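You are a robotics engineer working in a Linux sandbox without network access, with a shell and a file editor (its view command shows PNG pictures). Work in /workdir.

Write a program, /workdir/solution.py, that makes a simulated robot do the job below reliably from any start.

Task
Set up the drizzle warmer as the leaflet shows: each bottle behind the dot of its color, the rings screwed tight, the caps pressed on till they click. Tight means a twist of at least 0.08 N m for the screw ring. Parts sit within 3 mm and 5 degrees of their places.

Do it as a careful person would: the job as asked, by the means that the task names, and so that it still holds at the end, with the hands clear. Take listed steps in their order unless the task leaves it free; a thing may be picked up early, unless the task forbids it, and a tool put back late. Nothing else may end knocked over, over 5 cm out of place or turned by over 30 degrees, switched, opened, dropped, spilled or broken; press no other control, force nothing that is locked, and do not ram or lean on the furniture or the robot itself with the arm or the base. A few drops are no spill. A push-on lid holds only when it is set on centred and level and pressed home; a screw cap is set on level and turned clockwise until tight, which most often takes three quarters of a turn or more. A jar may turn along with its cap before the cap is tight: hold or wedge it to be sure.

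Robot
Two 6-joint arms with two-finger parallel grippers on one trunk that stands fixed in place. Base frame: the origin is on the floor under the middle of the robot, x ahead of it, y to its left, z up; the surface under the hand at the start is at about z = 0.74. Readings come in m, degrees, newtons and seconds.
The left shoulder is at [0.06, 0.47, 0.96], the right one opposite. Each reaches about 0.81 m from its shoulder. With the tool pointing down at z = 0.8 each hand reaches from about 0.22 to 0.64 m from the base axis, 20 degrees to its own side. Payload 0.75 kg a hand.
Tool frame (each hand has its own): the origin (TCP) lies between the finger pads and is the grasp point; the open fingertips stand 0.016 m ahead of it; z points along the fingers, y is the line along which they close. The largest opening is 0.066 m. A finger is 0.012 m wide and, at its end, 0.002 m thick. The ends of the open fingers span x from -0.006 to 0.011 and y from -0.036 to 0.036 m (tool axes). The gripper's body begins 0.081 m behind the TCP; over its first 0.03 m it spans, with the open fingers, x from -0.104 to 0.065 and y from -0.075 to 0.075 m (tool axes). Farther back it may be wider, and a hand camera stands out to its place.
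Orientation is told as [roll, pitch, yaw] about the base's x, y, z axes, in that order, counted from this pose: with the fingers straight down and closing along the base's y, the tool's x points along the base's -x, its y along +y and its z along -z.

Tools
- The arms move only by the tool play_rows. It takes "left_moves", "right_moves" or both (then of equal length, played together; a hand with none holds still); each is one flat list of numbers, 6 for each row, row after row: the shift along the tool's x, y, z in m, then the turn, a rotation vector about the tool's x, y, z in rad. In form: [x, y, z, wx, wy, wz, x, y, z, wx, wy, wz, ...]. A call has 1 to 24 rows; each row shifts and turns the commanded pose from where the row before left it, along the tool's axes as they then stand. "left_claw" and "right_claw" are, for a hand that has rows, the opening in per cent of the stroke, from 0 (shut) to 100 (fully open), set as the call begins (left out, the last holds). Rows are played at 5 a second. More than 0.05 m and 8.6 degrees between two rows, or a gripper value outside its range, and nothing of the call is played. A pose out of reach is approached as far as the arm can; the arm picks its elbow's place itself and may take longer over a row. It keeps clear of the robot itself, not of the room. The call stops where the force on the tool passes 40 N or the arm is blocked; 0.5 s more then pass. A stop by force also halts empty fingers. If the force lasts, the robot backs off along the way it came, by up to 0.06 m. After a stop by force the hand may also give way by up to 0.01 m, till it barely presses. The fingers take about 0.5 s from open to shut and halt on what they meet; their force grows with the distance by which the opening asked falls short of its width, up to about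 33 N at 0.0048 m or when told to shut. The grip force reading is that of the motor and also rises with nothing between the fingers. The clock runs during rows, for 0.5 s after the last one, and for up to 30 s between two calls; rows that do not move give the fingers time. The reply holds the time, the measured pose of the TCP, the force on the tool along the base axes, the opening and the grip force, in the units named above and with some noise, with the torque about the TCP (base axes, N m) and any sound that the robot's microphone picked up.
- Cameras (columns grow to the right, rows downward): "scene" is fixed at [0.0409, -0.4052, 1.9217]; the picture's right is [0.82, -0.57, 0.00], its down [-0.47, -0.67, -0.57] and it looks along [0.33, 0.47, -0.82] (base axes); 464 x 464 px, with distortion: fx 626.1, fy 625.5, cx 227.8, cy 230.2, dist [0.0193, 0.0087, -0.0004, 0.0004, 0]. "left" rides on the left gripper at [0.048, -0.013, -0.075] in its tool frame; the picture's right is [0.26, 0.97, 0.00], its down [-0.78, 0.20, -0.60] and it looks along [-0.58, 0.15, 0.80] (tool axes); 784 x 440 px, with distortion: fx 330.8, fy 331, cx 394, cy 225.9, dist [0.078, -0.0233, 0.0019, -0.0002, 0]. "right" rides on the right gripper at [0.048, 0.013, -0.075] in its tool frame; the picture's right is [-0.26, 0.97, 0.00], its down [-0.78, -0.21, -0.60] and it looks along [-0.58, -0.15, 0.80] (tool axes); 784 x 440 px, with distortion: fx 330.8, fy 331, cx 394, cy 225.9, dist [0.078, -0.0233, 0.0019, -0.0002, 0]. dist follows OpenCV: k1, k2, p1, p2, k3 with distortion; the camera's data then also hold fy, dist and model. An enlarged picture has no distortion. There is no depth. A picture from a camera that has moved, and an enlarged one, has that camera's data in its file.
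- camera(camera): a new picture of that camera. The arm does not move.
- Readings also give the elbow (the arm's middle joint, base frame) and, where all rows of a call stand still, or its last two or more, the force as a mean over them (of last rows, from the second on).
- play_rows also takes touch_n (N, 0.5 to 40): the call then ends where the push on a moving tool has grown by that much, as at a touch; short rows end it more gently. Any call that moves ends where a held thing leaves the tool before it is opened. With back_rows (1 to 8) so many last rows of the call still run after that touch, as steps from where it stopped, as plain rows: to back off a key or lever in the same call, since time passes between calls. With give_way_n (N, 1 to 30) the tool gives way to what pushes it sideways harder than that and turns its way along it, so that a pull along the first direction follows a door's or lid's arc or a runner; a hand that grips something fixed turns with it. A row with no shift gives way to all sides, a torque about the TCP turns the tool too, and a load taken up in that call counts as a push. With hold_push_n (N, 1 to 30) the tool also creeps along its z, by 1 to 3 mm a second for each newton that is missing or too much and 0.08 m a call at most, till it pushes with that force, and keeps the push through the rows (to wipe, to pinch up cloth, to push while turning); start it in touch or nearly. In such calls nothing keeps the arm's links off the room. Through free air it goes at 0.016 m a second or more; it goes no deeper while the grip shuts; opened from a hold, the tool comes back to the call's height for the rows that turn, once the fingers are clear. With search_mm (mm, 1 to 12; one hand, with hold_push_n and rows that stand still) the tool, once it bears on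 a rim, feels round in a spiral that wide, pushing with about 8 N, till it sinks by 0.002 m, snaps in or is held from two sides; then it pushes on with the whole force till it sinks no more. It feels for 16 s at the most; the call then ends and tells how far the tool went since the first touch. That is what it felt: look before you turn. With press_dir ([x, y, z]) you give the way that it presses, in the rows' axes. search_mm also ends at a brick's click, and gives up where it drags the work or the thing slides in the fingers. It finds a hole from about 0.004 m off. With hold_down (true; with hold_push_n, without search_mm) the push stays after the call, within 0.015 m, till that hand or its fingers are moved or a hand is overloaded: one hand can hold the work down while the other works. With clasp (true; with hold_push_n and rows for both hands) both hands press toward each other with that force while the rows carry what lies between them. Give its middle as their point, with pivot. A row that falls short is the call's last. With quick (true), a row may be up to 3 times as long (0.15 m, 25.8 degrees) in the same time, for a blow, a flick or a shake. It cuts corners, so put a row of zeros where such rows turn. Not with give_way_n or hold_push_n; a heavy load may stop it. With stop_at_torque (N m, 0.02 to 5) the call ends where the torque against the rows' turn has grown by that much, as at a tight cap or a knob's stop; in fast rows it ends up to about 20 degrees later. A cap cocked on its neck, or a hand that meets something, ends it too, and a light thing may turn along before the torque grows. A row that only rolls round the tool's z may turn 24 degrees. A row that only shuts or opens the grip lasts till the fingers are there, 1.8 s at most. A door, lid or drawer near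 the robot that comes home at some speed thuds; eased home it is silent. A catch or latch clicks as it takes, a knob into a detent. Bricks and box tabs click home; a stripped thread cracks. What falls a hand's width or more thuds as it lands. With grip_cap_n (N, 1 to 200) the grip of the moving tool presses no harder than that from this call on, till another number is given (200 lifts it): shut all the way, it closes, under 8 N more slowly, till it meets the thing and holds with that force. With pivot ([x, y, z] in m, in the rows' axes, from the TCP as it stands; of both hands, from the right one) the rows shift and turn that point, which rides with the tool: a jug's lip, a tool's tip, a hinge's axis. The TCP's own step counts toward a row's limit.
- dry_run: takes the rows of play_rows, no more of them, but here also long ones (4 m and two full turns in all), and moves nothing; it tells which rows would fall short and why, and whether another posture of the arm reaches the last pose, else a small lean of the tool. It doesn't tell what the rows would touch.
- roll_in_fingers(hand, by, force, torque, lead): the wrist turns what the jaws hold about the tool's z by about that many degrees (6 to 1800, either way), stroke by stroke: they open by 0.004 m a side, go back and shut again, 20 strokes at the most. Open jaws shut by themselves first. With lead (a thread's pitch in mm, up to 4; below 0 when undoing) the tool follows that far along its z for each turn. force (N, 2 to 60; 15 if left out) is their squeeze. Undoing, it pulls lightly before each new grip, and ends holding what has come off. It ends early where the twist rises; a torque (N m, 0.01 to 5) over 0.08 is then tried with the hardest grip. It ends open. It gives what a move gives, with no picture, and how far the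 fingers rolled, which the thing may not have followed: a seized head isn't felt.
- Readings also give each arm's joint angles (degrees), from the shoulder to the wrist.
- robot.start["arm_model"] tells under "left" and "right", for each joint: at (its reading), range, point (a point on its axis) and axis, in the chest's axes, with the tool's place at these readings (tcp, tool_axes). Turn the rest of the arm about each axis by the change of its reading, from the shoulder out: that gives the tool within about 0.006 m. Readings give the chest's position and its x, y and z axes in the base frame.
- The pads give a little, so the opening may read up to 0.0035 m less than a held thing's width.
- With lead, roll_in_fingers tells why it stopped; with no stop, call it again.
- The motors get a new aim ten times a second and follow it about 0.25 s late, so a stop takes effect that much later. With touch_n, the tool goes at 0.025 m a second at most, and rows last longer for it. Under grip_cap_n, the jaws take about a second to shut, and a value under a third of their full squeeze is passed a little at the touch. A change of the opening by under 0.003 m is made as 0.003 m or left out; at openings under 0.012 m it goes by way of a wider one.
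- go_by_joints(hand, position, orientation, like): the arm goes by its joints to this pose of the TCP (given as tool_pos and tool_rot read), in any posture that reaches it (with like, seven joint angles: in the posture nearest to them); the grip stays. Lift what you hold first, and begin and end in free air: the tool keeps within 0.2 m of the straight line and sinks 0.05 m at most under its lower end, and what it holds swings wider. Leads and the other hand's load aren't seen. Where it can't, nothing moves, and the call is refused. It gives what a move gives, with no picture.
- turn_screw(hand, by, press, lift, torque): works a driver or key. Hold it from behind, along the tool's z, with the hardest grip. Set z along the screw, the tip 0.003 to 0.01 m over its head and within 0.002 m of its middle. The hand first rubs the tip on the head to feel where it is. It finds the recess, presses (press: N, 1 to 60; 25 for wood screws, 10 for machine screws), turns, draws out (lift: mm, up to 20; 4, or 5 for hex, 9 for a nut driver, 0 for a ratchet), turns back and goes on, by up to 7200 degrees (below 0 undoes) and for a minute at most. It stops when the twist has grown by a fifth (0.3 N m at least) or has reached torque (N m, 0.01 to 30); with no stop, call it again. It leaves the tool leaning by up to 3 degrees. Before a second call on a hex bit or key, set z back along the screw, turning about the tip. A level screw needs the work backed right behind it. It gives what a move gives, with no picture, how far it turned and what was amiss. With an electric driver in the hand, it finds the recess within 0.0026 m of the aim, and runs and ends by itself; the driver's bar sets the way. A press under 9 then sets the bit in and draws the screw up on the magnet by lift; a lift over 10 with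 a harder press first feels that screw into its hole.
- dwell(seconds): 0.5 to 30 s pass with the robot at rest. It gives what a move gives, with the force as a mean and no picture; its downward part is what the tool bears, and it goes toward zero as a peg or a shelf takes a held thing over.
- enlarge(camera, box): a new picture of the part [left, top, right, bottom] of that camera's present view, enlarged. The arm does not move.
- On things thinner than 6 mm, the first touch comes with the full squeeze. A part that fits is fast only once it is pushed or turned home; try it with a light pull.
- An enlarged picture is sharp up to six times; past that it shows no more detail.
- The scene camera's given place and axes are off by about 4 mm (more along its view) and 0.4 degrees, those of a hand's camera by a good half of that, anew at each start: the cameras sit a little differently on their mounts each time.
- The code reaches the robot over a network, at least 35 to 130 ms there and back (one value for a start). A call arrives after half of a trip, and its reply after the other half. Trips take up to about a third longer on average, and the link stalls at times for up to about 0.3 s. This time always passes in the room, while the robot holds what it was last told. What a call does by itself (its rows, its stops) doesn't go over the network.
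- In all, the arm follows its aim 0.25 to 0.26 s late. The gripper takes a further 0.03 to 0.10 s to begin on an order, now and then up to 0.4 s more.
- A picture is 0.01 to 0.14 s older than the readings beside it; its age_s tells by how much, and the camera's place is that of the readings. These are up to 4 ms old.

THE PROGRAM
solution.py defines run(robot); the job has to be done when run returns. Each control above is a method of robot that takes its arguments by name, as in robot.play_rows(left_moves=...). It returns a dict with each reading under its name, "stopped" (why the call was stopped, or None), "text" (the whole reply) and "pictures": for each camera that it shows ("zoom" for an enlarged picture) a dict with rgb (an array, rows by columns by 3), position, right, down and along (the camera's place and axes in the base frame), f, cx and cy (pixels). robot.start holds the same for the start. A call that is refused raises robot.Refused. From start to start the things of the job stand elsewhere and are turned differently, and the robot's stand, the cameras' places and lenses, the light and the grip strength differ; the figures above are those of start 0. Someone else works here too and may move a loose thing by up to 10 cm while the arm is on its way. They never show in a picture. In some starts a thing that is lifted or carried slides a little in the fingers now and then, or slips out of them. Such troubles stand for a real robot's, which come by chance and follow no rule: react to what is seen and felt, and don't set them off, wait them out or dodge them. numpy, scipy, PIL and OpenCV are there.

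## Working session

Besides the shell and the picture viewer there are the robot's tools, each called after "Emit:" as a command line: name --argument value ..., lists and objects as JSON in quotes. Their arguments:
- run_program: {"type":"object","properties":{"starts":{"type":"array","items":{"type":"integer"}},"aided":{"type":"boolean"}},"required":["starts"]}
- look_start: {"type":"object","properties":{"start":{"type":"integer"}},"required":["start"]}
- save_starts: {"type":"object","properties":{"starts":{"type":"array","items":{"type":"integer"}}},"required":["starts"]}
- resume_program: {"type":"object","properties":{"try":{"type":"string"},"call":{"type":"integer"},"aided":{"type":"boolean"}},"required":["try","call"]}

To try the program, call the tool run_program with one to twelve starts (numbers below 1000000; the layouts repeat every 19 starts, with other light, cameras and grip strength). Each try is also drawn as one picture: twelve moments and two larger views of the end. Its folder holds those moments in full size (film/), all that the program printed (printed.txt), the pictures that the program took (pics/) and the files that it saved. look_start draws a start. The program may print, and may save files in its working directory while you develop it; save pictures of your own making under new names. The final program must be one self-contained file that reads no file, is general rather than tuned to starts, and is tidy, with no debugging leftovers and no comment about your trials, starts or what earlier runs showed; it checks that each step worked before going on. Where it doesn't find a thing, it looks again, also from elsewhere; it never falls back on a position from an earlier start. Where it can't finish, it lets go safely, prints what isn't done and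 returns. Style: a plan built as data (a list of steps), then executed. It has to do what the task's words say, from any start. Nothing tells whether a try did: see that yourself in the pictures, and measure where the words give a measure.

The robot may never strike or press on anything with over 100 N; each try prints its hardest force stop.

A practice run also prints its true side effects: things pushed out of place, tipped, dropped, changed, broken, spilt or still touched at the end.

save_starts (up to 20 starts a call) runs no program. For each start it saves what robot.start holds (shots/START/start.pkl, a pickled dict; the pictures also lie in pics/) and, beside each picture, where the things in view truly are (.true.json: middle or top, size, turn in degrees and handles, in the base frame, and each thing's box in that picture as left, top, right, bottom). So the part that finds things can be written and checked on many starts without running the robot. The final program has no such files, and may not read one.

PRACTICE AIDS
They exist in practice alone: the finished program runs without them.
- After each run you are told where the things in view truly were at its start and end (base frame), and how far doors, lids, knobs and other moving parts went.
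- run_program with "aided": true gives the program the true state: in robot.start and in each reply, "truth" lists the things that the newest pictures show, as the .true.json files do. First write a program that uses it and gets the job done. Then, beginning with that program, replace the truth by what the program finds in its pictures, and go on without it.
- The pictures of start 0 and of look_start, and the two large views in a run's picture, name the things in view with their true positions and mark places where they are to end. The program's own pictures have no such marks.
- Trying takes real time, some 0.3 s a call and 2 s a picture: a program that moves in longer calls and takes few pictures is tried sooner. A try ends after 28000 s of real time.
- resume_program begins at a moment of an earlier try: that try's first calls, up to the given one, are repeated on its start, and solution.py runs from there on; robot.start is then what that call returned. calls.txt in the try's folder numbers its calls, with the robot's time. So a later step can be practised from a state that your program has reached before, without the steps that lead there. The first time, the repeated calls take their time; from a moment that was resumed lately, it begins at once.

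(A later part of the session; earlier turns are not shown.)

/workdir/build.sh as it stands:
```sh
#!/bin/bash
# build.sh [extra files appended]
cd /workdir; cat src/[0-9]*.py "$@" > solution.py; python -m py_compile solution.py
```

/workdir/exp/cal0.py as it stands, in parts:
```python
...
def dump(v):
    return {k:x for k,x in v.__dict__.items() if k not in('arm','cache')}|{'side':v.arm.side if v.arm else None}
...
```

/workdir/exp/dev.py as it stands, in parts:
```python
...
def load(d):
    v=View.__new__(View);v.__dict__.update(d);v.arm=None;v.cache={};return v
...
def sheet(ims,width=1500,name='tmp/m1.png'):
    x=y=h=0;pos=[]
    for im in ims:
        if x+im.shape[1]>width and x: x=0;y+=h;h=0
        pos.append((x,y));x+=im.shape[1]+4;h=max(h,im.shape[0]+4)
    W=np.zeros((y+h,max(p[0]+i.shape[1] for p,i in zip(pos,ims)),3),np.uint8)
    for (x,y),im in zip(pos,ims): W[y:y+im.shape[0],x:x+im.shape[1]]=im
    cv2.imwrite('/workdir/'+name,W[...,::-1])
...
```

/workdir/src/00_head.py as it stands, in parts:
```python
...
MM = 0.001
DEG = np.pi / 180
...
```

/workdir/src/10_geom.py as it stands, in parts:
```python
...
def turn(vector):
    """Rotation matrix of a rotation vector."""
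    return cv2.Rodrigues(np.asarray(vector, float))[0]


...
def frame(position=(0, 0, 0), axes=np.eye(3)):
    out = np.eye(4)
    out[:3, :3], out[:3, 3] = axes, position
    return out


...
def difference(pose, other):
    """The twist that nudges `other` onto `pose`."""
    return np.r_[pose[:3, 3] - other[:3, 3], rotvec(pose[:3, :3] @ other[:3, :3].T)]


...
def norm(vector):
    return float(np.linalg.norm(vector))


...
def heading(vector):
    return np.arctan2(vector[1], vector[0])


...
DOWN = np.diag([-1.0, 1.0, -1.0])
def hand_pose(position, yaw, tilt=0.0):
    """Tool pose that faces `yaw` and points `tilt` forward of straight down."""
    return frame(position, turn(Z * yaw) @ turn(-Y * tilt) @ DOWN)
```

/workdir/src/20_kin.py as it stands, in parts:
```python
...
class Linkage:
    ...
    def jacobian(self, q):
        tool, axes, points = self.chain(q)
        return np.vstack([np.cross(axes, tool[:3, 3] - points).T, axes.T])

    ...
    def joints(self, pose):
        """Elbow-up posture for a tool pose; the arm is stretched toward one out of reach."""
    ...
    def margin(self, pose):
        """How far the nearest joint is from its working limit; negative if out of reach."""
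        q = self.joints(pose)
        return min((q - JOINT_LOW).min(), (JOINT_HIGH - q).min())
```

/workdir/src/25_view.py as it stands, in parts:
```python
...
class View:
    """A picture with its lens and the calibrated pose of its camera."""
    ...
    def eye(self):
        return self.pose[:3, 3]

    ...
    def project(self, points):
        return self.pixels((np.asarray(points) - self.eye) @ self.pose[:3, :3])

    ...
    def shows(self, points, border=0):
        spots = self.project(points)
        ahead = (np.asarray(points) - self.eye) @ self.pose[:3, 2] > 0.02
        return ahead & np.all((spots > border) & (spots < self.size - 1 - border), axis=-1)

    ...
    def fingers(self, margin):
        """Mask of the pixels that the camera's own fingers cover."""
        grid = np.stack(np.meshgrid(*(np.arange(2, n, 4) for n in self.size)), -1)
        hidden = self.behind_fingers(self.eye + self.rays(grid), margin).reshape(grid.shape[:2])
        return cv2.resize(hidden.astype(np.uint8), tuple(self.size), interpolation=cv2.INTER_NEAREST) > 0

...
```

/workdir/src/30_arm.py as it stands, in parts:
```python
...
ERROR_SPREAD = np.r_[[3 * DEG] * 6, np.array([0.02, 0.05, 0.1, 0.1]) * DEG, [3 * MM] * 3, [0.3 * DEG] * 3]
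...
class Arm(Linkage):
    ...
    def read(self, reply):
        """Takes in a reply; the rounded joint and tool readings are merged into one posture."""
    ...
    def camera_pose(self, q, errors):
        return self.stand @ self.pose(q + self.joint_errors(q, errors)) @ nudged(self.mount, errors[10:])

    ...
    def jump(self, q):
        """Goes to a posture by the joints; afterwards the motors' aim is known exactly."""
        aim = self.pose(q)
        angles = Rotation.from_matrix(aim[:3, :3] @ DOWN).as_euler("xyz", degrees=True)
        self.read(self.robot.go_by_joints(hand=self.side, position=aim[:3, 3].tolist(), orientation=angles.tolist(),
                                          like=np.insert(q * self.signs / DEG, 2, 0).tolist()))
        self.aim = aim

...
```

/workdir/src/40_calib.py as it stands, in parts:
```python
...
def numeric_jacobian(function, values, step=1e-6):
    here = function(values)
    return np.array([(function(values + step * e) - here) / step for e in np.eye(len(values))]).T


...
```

View /workdir/tmp/m1.png

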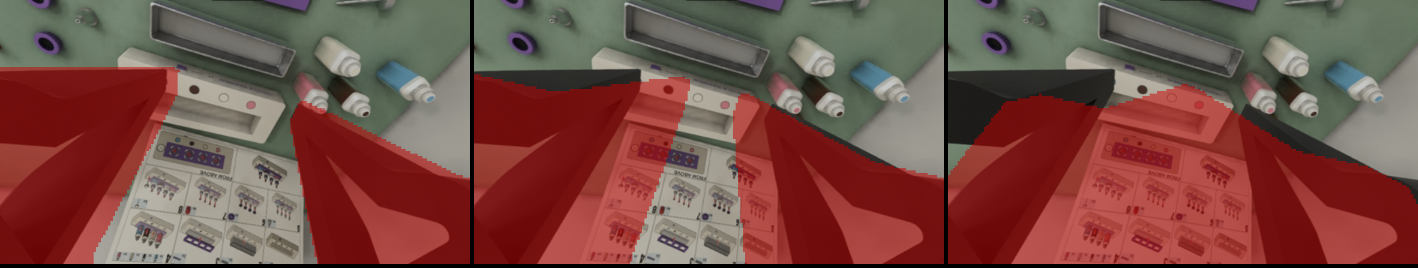

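```bash
cd /workdir && cat > exp/design.py <<'E'
exec(open('/workdir/exp/dev.py').read())
class Rb: pass
r=Rb();r.start=pickle.load(open('shots/0/start.pkl','rb'));A=[Arm(r,h) for h in('left','right')]
rng=np.random.default_rng(1)
gx,gy=np.meshgrid(np.arange(.21,.72,.03),np.arange(-.26,.70,.03));cells=np.c_[gx.ravel(),gy.ravel(),np.full(gx.size,.75)]
def pose(x,y,z,yaw,tilt,lean): return frame((x,y,z),turn(Z*yaw*DEG)@turn(X*lean*DEG)@turn(-Y*tilt*DEG)@DOWN)
tex=np.array([[.72+.5*h,y,.76+h] for h in np.linspace(0,.2,5) for y in np.linspace(.08,.4,6)]+[[x,y,.78] for x in(.35,.45,.55) for y in(.15,.3,.45)])
C=[]
masks=[]
for a in A: a.opening=.066;masks.append(View(r.start['pictures'][a.side],a).fingers(4*MM))
def seen(v,m,P):
    ok=v.shows(P,8);s=np.clip(v.project(P),0,v.size-1).astype(int);return ok&~m[s[:,1],s[:,0]]
while len(C)<2500:
    k=int(rng.random()<.4);a=A[k];x=round(rng.uniform(.22,.62)/.02)*.02;y=round((rng.uniform(0,.62) if k==0 else rng.uniform(-.32,.12))/.02)*.02;z=rng.choice([.96,1.0,1.04,1.08])
    if x>.42 and z<1.03: continue
    if k and y<-.2 and z<1.03: continue
    yaw=round((heading(np.array([x,y,0])-a.shoulder)/DEG+rng.uniform(-130,130))/10)*10;p=(x,y,z,yaw,rng.choice([-20,-10,0,10,20]),rng.choice([-20,-10,0,0,10,20]));T=pose(*p)
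    if a.margin(T)<8*DEG: continue
    q=a.joints(T)
    if abs(q[3])>60*DEG or abs(q[5])>130*DEG: continue
    a.q=q;v=View(r.start['pictures'][a.side],a);d=v.eye-cells;dist=np.linalg.norm(d,axis=1);el=d[:,2]/dist
    qual=seen(v,masks[k],cells)*np.clip(.36/dist,0,1.1)**2*np.clip((el-.55)/.3,0,1)
    nt=seen(v,masks[k],tex).sum()
    J=np.zeros((6,39));J[:,16*k:16*k+16]=numeric_jacobian(lambda e:difference(a.camera_pose(q,e),v.pose),np.zeros(16))
    c=v.eye-[.45,.2,.74];J[:3,32:35]=np.eye(3);J[:3,35:38]=np.cross(np.eye(3),c).T;J[3:,35:38]=np.eye(3);J[:3,38]=c
    J/=np.r_[[.7*MM]*3,[.12*DEG]*3][:,None]
    C.append(dict(k=k,p=p,q=q,qual=qual,dirs=d[:,:2]/dist[:,None],info=J.T@J*min(nt/14,1)**2,nt=nt))
prior=np.r_[ERROR_SPREAD,ERROR_SPREAD,[1]*7].copy();prior[10:13]=prior[26:29]=.4*MM;P0=np.diag(prior**-2.)
W=[]
for k,a in enumerate(A):
    for _ in range(60):
        p=np.array([rng.uniform(.25,.62),rng.uniform(0,.6) if k==0 else rng.uniform(-.25,.1),rng.uniform(.75,.9)]);T=hand_pose(p,heading(p-a.shoulder)+rng.uniform(-1,1),rng.uniform(0,.5))
        if a.margin(T)<0: continue
        q=a.joints(T);J=np.zeros((6,39));J[:,16*k:16*k+6]=a.jacobian(q);W.append(J/np.r_[[MM]*3,[.3*DEG]*3][:,None]*(1 if k==0 else .5))
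W=np.vstack(W);WW=W.T@W/len(W)
def score(S):
    Q=np.array([C[i]['qual'] for i in S]);D=np.array([C[i]['dirs'] for i in S]);n=Q.sum(0)+1e-6;m=(Q[...,None]*D).sum(0)/n[:,None]
    var=(Q*((D-m)**2).sum(2)).sum(0)/n
    cov=np.mean(np.exp(-n/2.2))+.3*np.mean(np.exp(-var/.08))+.3*np.mean((m**2).sum(1))
    cal=np.sqrt(np.trace(np.linalg.solve(P0+sum(C[i]['info'] for i in S),WW)))
    return cov+.08*cal,cov,cal,n.min(),n.mean()
S=list(rng.choice(len(C),22))
for it in range(3):
    for j in range(len(S)):
        S[j]=min(list(rng.choice(len(C),900))+[S[j]],key=lambda i:score(S[:j]+[i]+S[j+1:])[0])
    print(score(S))
for k in(0,1):
    L=[C[i] for i in S if C[i]['k']==k];cur=np.array([-.6*(1-2*k),0,1.5,0,1.5,0])
    while L:
        c=min(L,key=lambda c:abs(c['q']-cur).max());L=[l for l in L if l is not c];cur=c['q'];print(k,tuple(round(float(x),2) for x in c['p']),c['nt'],(c['q']/DEG).round())
n=np.array([C[i]['qual'] for i in S]).sum(0).reshape(gx.shape);print(n[::-2].round().astype(int))
E
time python exp/design.py
```

```text
(np.float64(0.3199396962648501), np.float64(0.24348087771986332), np.float64(0.9557352318123346), np.float64(1.0646701279033914), np.float64(4.120794730812844))
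(np.float64(0.30649417711080956), np.float64(0.23152657884181876), np.float64(0.9370949783623849), np.float64(1.1532078570786213), np.float64(4.188766414718886))
(np.float64(0.30174102987503515), np.float64(0.22503720693263138), np.float64(0.9587977867800469), np.float64(1.3358016128437489), np.float64(4.279459143680974))
0 (0.3, 0.26, 1.0, -30.0, -20.0, 0.0) 7 [-39.00   6.00  96.00  -3.00  97.00  -9.00]
0 (0.26, 0.26, 1.04, 0.0, -10.0, -10.0) 15 [-37.00 -12.00 108.00 -14.00  86.00 -35.00]
0 (0.44, 0.34, 1.04, 10.0, -20.0, 0.0) 13 [-15.00  21.00  67.00  -9.00 110.00 -26.00]
0 (0.3, 0.44, 1.0, -10.0, -10.0, -20.0) 13 [  6.00 -11.00 117.00 -16.00  90.00  20.00]
0 (0.26, 0.12, 1.08, -90.0, -20.0, 20.0) 22 [-72.00  16.00  69.00  26.00 107.00  19.00]
0 (0.56, 0.58, 1.08, -90.0, -20.0, 0.0) 11 [   5.00   34.00   39.00   21.00  105.00  101.00]
0 (0.6, 0.38, 1.04, -120.0, -20.0, 0.0) 15 [-16.00  39.00  36.00  20.00  99.00 108.00]
0 (0.48, 0.18, 1.08, -150.0, -20.0, 0.0) 7 [-42.00  28.00  48.00  19.00  97.00 112.00]
0 (0.56, 0.2, 1.08, -150.0, -20.0, 20.0) 8 [-31.00  25.00  55.00   9.00  73.00 115.00]
0 (0.54, 0.58, 1.04, -110.0, -20.0, 0.0) 5 [   6.00   20.00   69.00   18.00   83.00  115.00]
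0 (0.28, 0.6, 1.04, -100.0, -20.0, 10.0) 4 [ 21.00 -32.00 126.00  13.00  68.00 116.00]
0 (0.24, 0.58, 1.0, -90.0, -10.0, 0.0) 4 [ 23.00 -30.00 130.00   9.00  76.00 111.00]
0 (0.48, 0.32, 1.04, 90.0, -20.0, -20.0) 9 [-13.00   2.00  96.00 -18.00  59.00 -93.00]
0 (0.54, 0.6, 1.04, 130.0, -20.0, 10.0) 5 [  24.00   31.00   51.00  -22.00  100.00 -112.00]
0 (0.48, 0.08, 1.08, 70.0, -10.0, -20.0) 19 [ -42.00   32.00   42.00   -2.00   84.00 -111.00]
1 (0.26, -0.2, 1.0, 80.0, 0.0, 0.0) 10 [ 53.00  -3.00 105.00   0.00  78.00 -27.00]
1 (0.38, -0.22, 1.08, 100.0, -10.0, -10.0) 8 [ 45.00   7.00  79.00 -14.00  92.00 -55.00]
1 (0.54, -0.3, 1.04, 110.0, 10.0, 0.0) 9 [ 16.00  34.00  44.00  10.00 102.00 -92.00]
1 (0.48, -0.24, 1.04, 140.0, -10.0, 10.0) 1 [  34.00   30.00   51.00  -13.00  105.00 -110.00]
1 (0.48, -0.12, 1.04, 160.0, -20.0, 0.0) 7 [  46.00   35.00   44.00  -18.00   92.00 -116.00]
1 (0.26, 0.02, 1.0, 0.0, -10.0, 10.0) 5 [ 63.00  33.00  54.00  13.00  88.00  62.00]
1 (0.44, -0.06, 1.08, -50.0, -20.0, 20.0) 7 [ 40.00  29.00  49.00  20.00  82.00  87.00]
[[ 1  2  2  2  4  4  4  4  4  4  4  3  2  2  3  3  3]
 [ 3  3  5  5  5  5  4  4  4  4  4  4  3  3  3  3  2]
 [ 3  4  5  5  5  5  4  3  3  3  4  4  4  4  4  3  2]
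 [ 3  4  5  5  4  3  4  4  4  6  5  5  5  4  4  3  2]
 [ 2  4  5  5  5  5  5  5  5  5  5  5  5  4  4  4  2]
 [ 2  4  5  5  5  4  4  5  6  6  5  5  5  4  4  4  2]
 [ 3  5  5  5  6  6  5  5  6  8  8  7  6  5  4  4  2]
 [ 3  5  5  5  4  5  6  6  6  6  6  6  6  5  4  3  3]
 [ 4  4  5  6  5  5  6  6  6  5  5  5  5  6  4  4  3]
 [ 5  4  4  4  4  5  5  6  5  6  5  5  5  4  4  3  2]
 [ 2  4  5  5  5  6  6  6  6  6  5  5  5  4  3  3  3]
 [ 3  4  5  7  6  6  6  6  6  6  5  4  4  4  4  4  3]
 [ 3  4  5  5  6  6  6  6  5  4  4  4  3  3  3  3  2]
 [ 4  4  5  4  4  5  5  4  5  4  4  4  4  3  3  2  2]
 [ 3  4  4  3  3  3  3  4  4  5  5  5  4  3  3  3  2]
 [ 2  3  4  4  4  4  4  4  4  5  5  5  3  3  3  2  2]]
real	0m28.523s
user	0m28.840s
sys	0m0.104s
```

```bash
cd /workdir
cat > exp/x_survey.py <<'E'
import pickle
SURVEY = {
    "left": [(0.26, 0.12, 1.08, -90, -20, 20), (0.30, 0.26, 1.00, -30, -20, 0), (0.26, 0.26, 1.04, 0, -10, -10),
             (0.30, 0.44, 1.00, -10, -10, -20), (0.44, 0.34, 1.04, 10, -20, 0), (0.48, 0.08, 1.08, 70, -10, -20),
             (0.48, 0.32, 1.04, 90, -20, -20), (0.52, 0.56, 1.04, 110, -20, 10), (0.32, 0.54, 1.00, 10, -10, 10),
             (0.56, 0.58, 1.08, -90, -20, 0), (0.60, 0.38, 1.05, -120, -20, 0), (0.56, 0.20, 1.08, -150, -20, 20),
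             (0.48, 0.18, 1.08, -150, -20, 0), (0.26, 0.58, 1.00, -90, -10, 0)],
    "right": [(0.54, -0.30, 1.06, 110, 10, 0), (0.48, -0.24, 1.04, 140, -10, 10), (0.48, -0.12, 1.04, 160, -20, 0),
              (0.38, -0.22, 1.08, 100, -10, -10), (0.26, -0.20, 1.00, 80, 0, 0), (0.36, -0.08, 1.00, 40, 0, -15),
              (0.26, 0.02, 1.00, 0, -10, 10), (0.44, -0.06, 1.08, -50, -20, 20)]}
def run(robot):
    arms={s:Arm(robot,s) for s in SURVEY};log=[]
    park=lambda a:a.jump(a.joints(hand_pose(a.shoulder+[.22,0,.1],0)))
    park(arms['right'])
    for s,a in arms.items():
        for x,y,z,yaw,tilt,lean in SURVEY[s]:
            T=frame((x,y,z),turn(Z*yaw*DEG)@turn(X*lean*DEG)@turn(-Y*tilt*DEG)@DOWN);a.jump(a.joints(T))
            r=robot.camera(camera=s);log.append(dict(h=s,r={k:v for k,v in a.reply.items() if k!='pictures'},r2={k:v for k,v in r.items() if k!='pictures'},pic=r['pictures'][s]))
        park(a)
    print(a.reply['clock'],[l['r']['stopped'] for l in log if l['r']['stopped']])
    pickle.dump(dict(start=robot.start,log=log),open('log.pkl','wb'))
E
./build.sh exp/x_survey.py
```

```text
(no output)
```

Emit:
run_program --starts '[0,1]' --aided true

```text
start 0: the program ran to its end; ended at 42 s after 47 calls; force stops 0; side effects: none; picture: runs/028_start0/film.png
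truly, at the start (base frame, m): drizzle warmer middle [0.533, 0.28, 0.765], turned -90.0 degrees; warmer liner middle [0.406, 0.298, 0.763], turned 91.0 degrees; warmer cover middle [0.308, 0.291, 0.746], turned -91.0 degrees; pink candy bottle middle [0.397, 0.503, 0.795], turned -53.0 degrees; piping nozzle middle [0.581, -0.103, 0.756], turned -163.0 degrees; white candy bottle middle [0.336, 0.449, 0.795], turned 175.0 degrees; piping nozzle middle [0.366, -0.089, 0.756], turned -1.0 degrees; chocolate bottle middle [0.438, 0.562, 0.795], turned -93.0 degrees; piping nozzle middle [0.634, 0.34, 0.756], turned 118.0 degrees; blue candy bottle middle [0.306, 0.578, 0.795], turned -100.0 degrees; piping nozzle middle [0.311, 0.139, 0.756], turned 145.0 degrees; candy thermometer middle [0.43, 0.65, 0.749], turned 52.0 degrees; screw ring middle [0.393, 0.077, 0.747], turned -114.0 degrees; tip cap middle [0.414, -0.004, 0.749], turned -55.0 degrees; screw ring middle [0.389, 0.142, 0.747], turned -68.0 degrees; tip cap middle [0.295, -0.022, 0.749], turned -92.0 degrees
truly, at the end (base frame, m): drizzle warmer middle [0.533, 0.28, 0.765], turned -90.0 degrees; warmer liner middle [0.406, 0.298, 0.763], turned 91.0 degrees; warmer cover middle [0.308, 0.291, 0.746], turned -91.0 degrees; pink candy bottle middle [0.397, 0.503, 0.795], turned -53.0 degrees; piping nozzle middle [0.581, -0.103, 0.756], turned -163.0 degrees; white candy bottle middle [0.336, 0.449, 0.795], turned 175.0 degrees; piping nozzle middle [0.366, -0.089, 0.756], turned -1.0 degrees; chocolate bottle middle [0.438, 0.562, 0.795], turned -93.0 degrees; piping nozzle middle [0.634, 0.34, 0.756], turned 118.0 degrees; blue candy bottle middle [0.306, 0.578, 0.795], turned -100.0 degrees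; piping nozzle middle [0.311, 0.139, 0.756], turned 145.0 degrees; candy thermometer middle [0.43, 0.65, 0.749], turned 52.0 degrees; screw ring middle [0.393, 0.077, 0.747], turned -114.0 degrees; tip cap middle [0.414, -0.004, 0.749], turned -55.0 degrees; screw ring middle [0.389, 0.142, 0.747], turned -68.0 degrees; tip cap middle [0.295, -0.022, 0.749], turned -92.0 degrees
42.1 []

start 1: the program ran to its end; ended at 42 s after 47 calls; force stops 0; side effects: none; picture: runs/028_start1/film.png
truly, at the start (base frame, m): drizzle warmer middle [0.51, 0.149, 0.765], turned -88.0 degrees; warmer liner middle [0.372, 0.159, 0.763], turned -96.0 degrees; warmer cover middle [0.271, 0.209, 0.746], turned -96.0 degrees; pink candy bottle middle [0.472, 0.351, 0.795], turned -108.0 degrees; piping nozzle middle [0.468, -0.203, 0.756], turned 176.0 degrees; white candy bottle middle [0.34, 0.375, 0.795], turned -75.0 degrees; piping nozzle middle [0.383, -0.192, 0.756], turned 160.0 degrees; chocolate bottle middle [0.422, 0.469, 0.795], turned -71.0 degrees; piping nozzle middle [0.231, -0.075, 0.756], turned -128.0 degrees; blue candy bottle middle [0.246, 0.475, 0.795], turned -81.0 degrees; piping nozzle middle [0.392, -0.02, 0.756], turned -103.0 degrees; candy thermometer middle [0.396, 0.54, 0.749], turned -129.0 degrees; screw ring middle [0.3, -0.038, 0.747], turned -67.0 degrees; tip cap middle [0.35, -0.051, 0.749], turned -113.0 degrees; screw ring middle [0.272, 0.026, 0.747], turned 178.0 degrees; tip cap middle [0.382, -0.086, 0.749], turned -82.0 degrees
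truly, at the end (base frame, m): drizzle warmer middle [0.51, 0.149, 0.765], turned -88.0 degrees; warmer liner middle [0.372, 0.159, 0.763], turned -96.0 degrees; warmer cover middle [0.271, 0.209, 0.746], turned -96.0 degrees; pink candy bottle middle [0.472, 0.351, 0.795], turned -108.0 degrees; piping nozzle middle [0.468, -0.203, 0.756], turned 176.0 degrees; white candy bottle middle [0.34, 0.375, 0.795], turned -75.0 degrees; piping nozzle middle [0.383, -0.192, 0.756], turned 160.0 degrees; chocolate bottle middle [0.422, 0.469, 0.795], turned -71.0 degrees; piping nozzle middle [0.231, -0.075, 0.756], turned -128.0 degrees; blue candy bottle middle [0.246, 0.475, 0.795], turned -81.0 degrees; piping nozzle middle [0.392, -0.02, 0.756], turned -103.0 degrees; candy thermometer middle [0.396, 0.54, 0.749], turned -129.0 degrees; screw ring middle [0.3, -0.038, 0.747], turned -67.0 degrees; tip cap middle [0.35, -0.051, 0.749], turned -113.0 degrees; screw ring middle [0.272, 0.026, 0.747], turned 178.0 degrees; tip cap middle [0.382, -0.086, 0.749], turned -82.0 degrees
42.4 []
```

```bash
cd /workdir && cat > tmp/a.py <<'E'
exec(open('/workdir/exp/dev.py').read())
L=pickle.load(open('runs/028_start1/log.pkl','rb'))['log']
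print(max(abs(np.array(l['r'][l['h']+'_tool_pos'])-l['r2'][l['h']+'_tool_pos']).max() for l in L),L[0]['pic'].keys(),L[0]['r']['text'][:300])
sheet([cv2.resize(l['pic']['rgb'],None,fx=.47,fy=.47,interpolation=cv2.INTER_AREA) for l in L],1900)
E
python tmp/a.py
```

```text
Traceback (most recent call last):
  File "/workdir/tmp/a.py", line 3, in <module>
    print(max(abs(np.array(l['r'][l['h']+'_tool_pos'])-l['r2'][l['h']+'_tool_pos']).max() for l in L),L[0]['pic'].keys(),L[0]['r']['text'][:300])
          ~~~^^^^^^^^^^^^^^^^^^^^^^^^^^^^^^^^^^^^^^^^^^^^^^^^^^^^^^^^^^^^^^^^^^^^^^^^^^^^^^^^^^^^^^^^
  File "/workdir/tmp/a.py", line 3, in <genexpr>
    print(max(abs(np.array(l['r'][l['h']+'_tool_pos'])-l['r2'][l['h']+'_tool_pos']).max() for l in L),L[0]['pic'].keys(),L[0]['r']['text'][:300])
                                                       ~~~~~~~^^^^^^^^^^^^^^^^^^^^
KeyError: 'left_tool_pos'
```

View /workdir/tmp/m1.png

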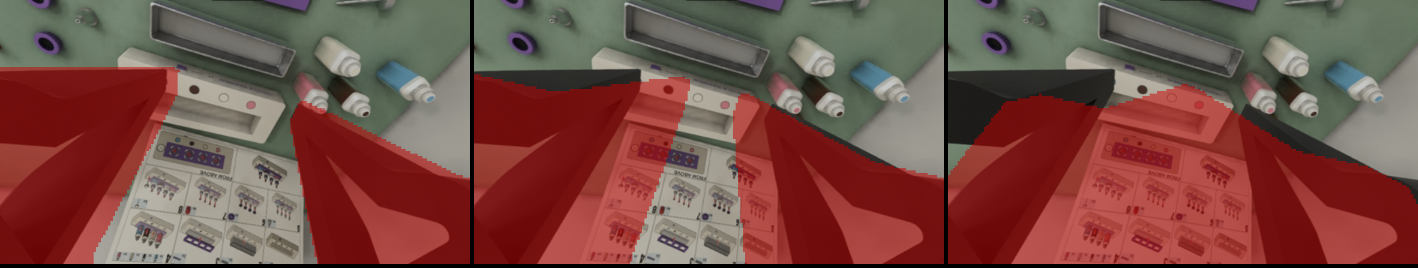

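```bash
cd /workdir && cat > tmp/a.py <<'E'
exec(open('/workdir/exp/dev.py').read())
L=pickle.load(open('runs/028_start1/log.pkl','rb'))['log']
print(L[0]['r2'].keys(),L[0]['pic'].keys(),L[0]['r']['text'][:300])
sheet([cv2.resize(l['pic']['rgb'],None,fx=.47,fy=.47,interpolation=cv2.INTER_AREA) for l in L],1900)
E
python tmp/a.py
```

```text
dict_keys(['stopped', 'text', 'taken', 'truth']) dict_keys(['position', 'right', 'down', 'along', 'f', 'cx', 'cy', 'fy', 'dist', 'model', 'age_s', 'rgb']) clock: 3.5
left_tool_pos: [0.2608, 0.1161, 1.0676]
left_tool_rot: [20.6, 20.1, -83.0]
left_wrist_force: [4.5, -14.9, 2.8]
left_wrist_torque: [-0.31, 0.02, -0.12]
left_width: 0.066
left_grasp_force: 0.0
left_joint angles: [72.0, 17.9, 0.0, 69.1, -25.2, 107.2, -19.3]
left_elbow: [0.106, 0.3289, 1.2269
```

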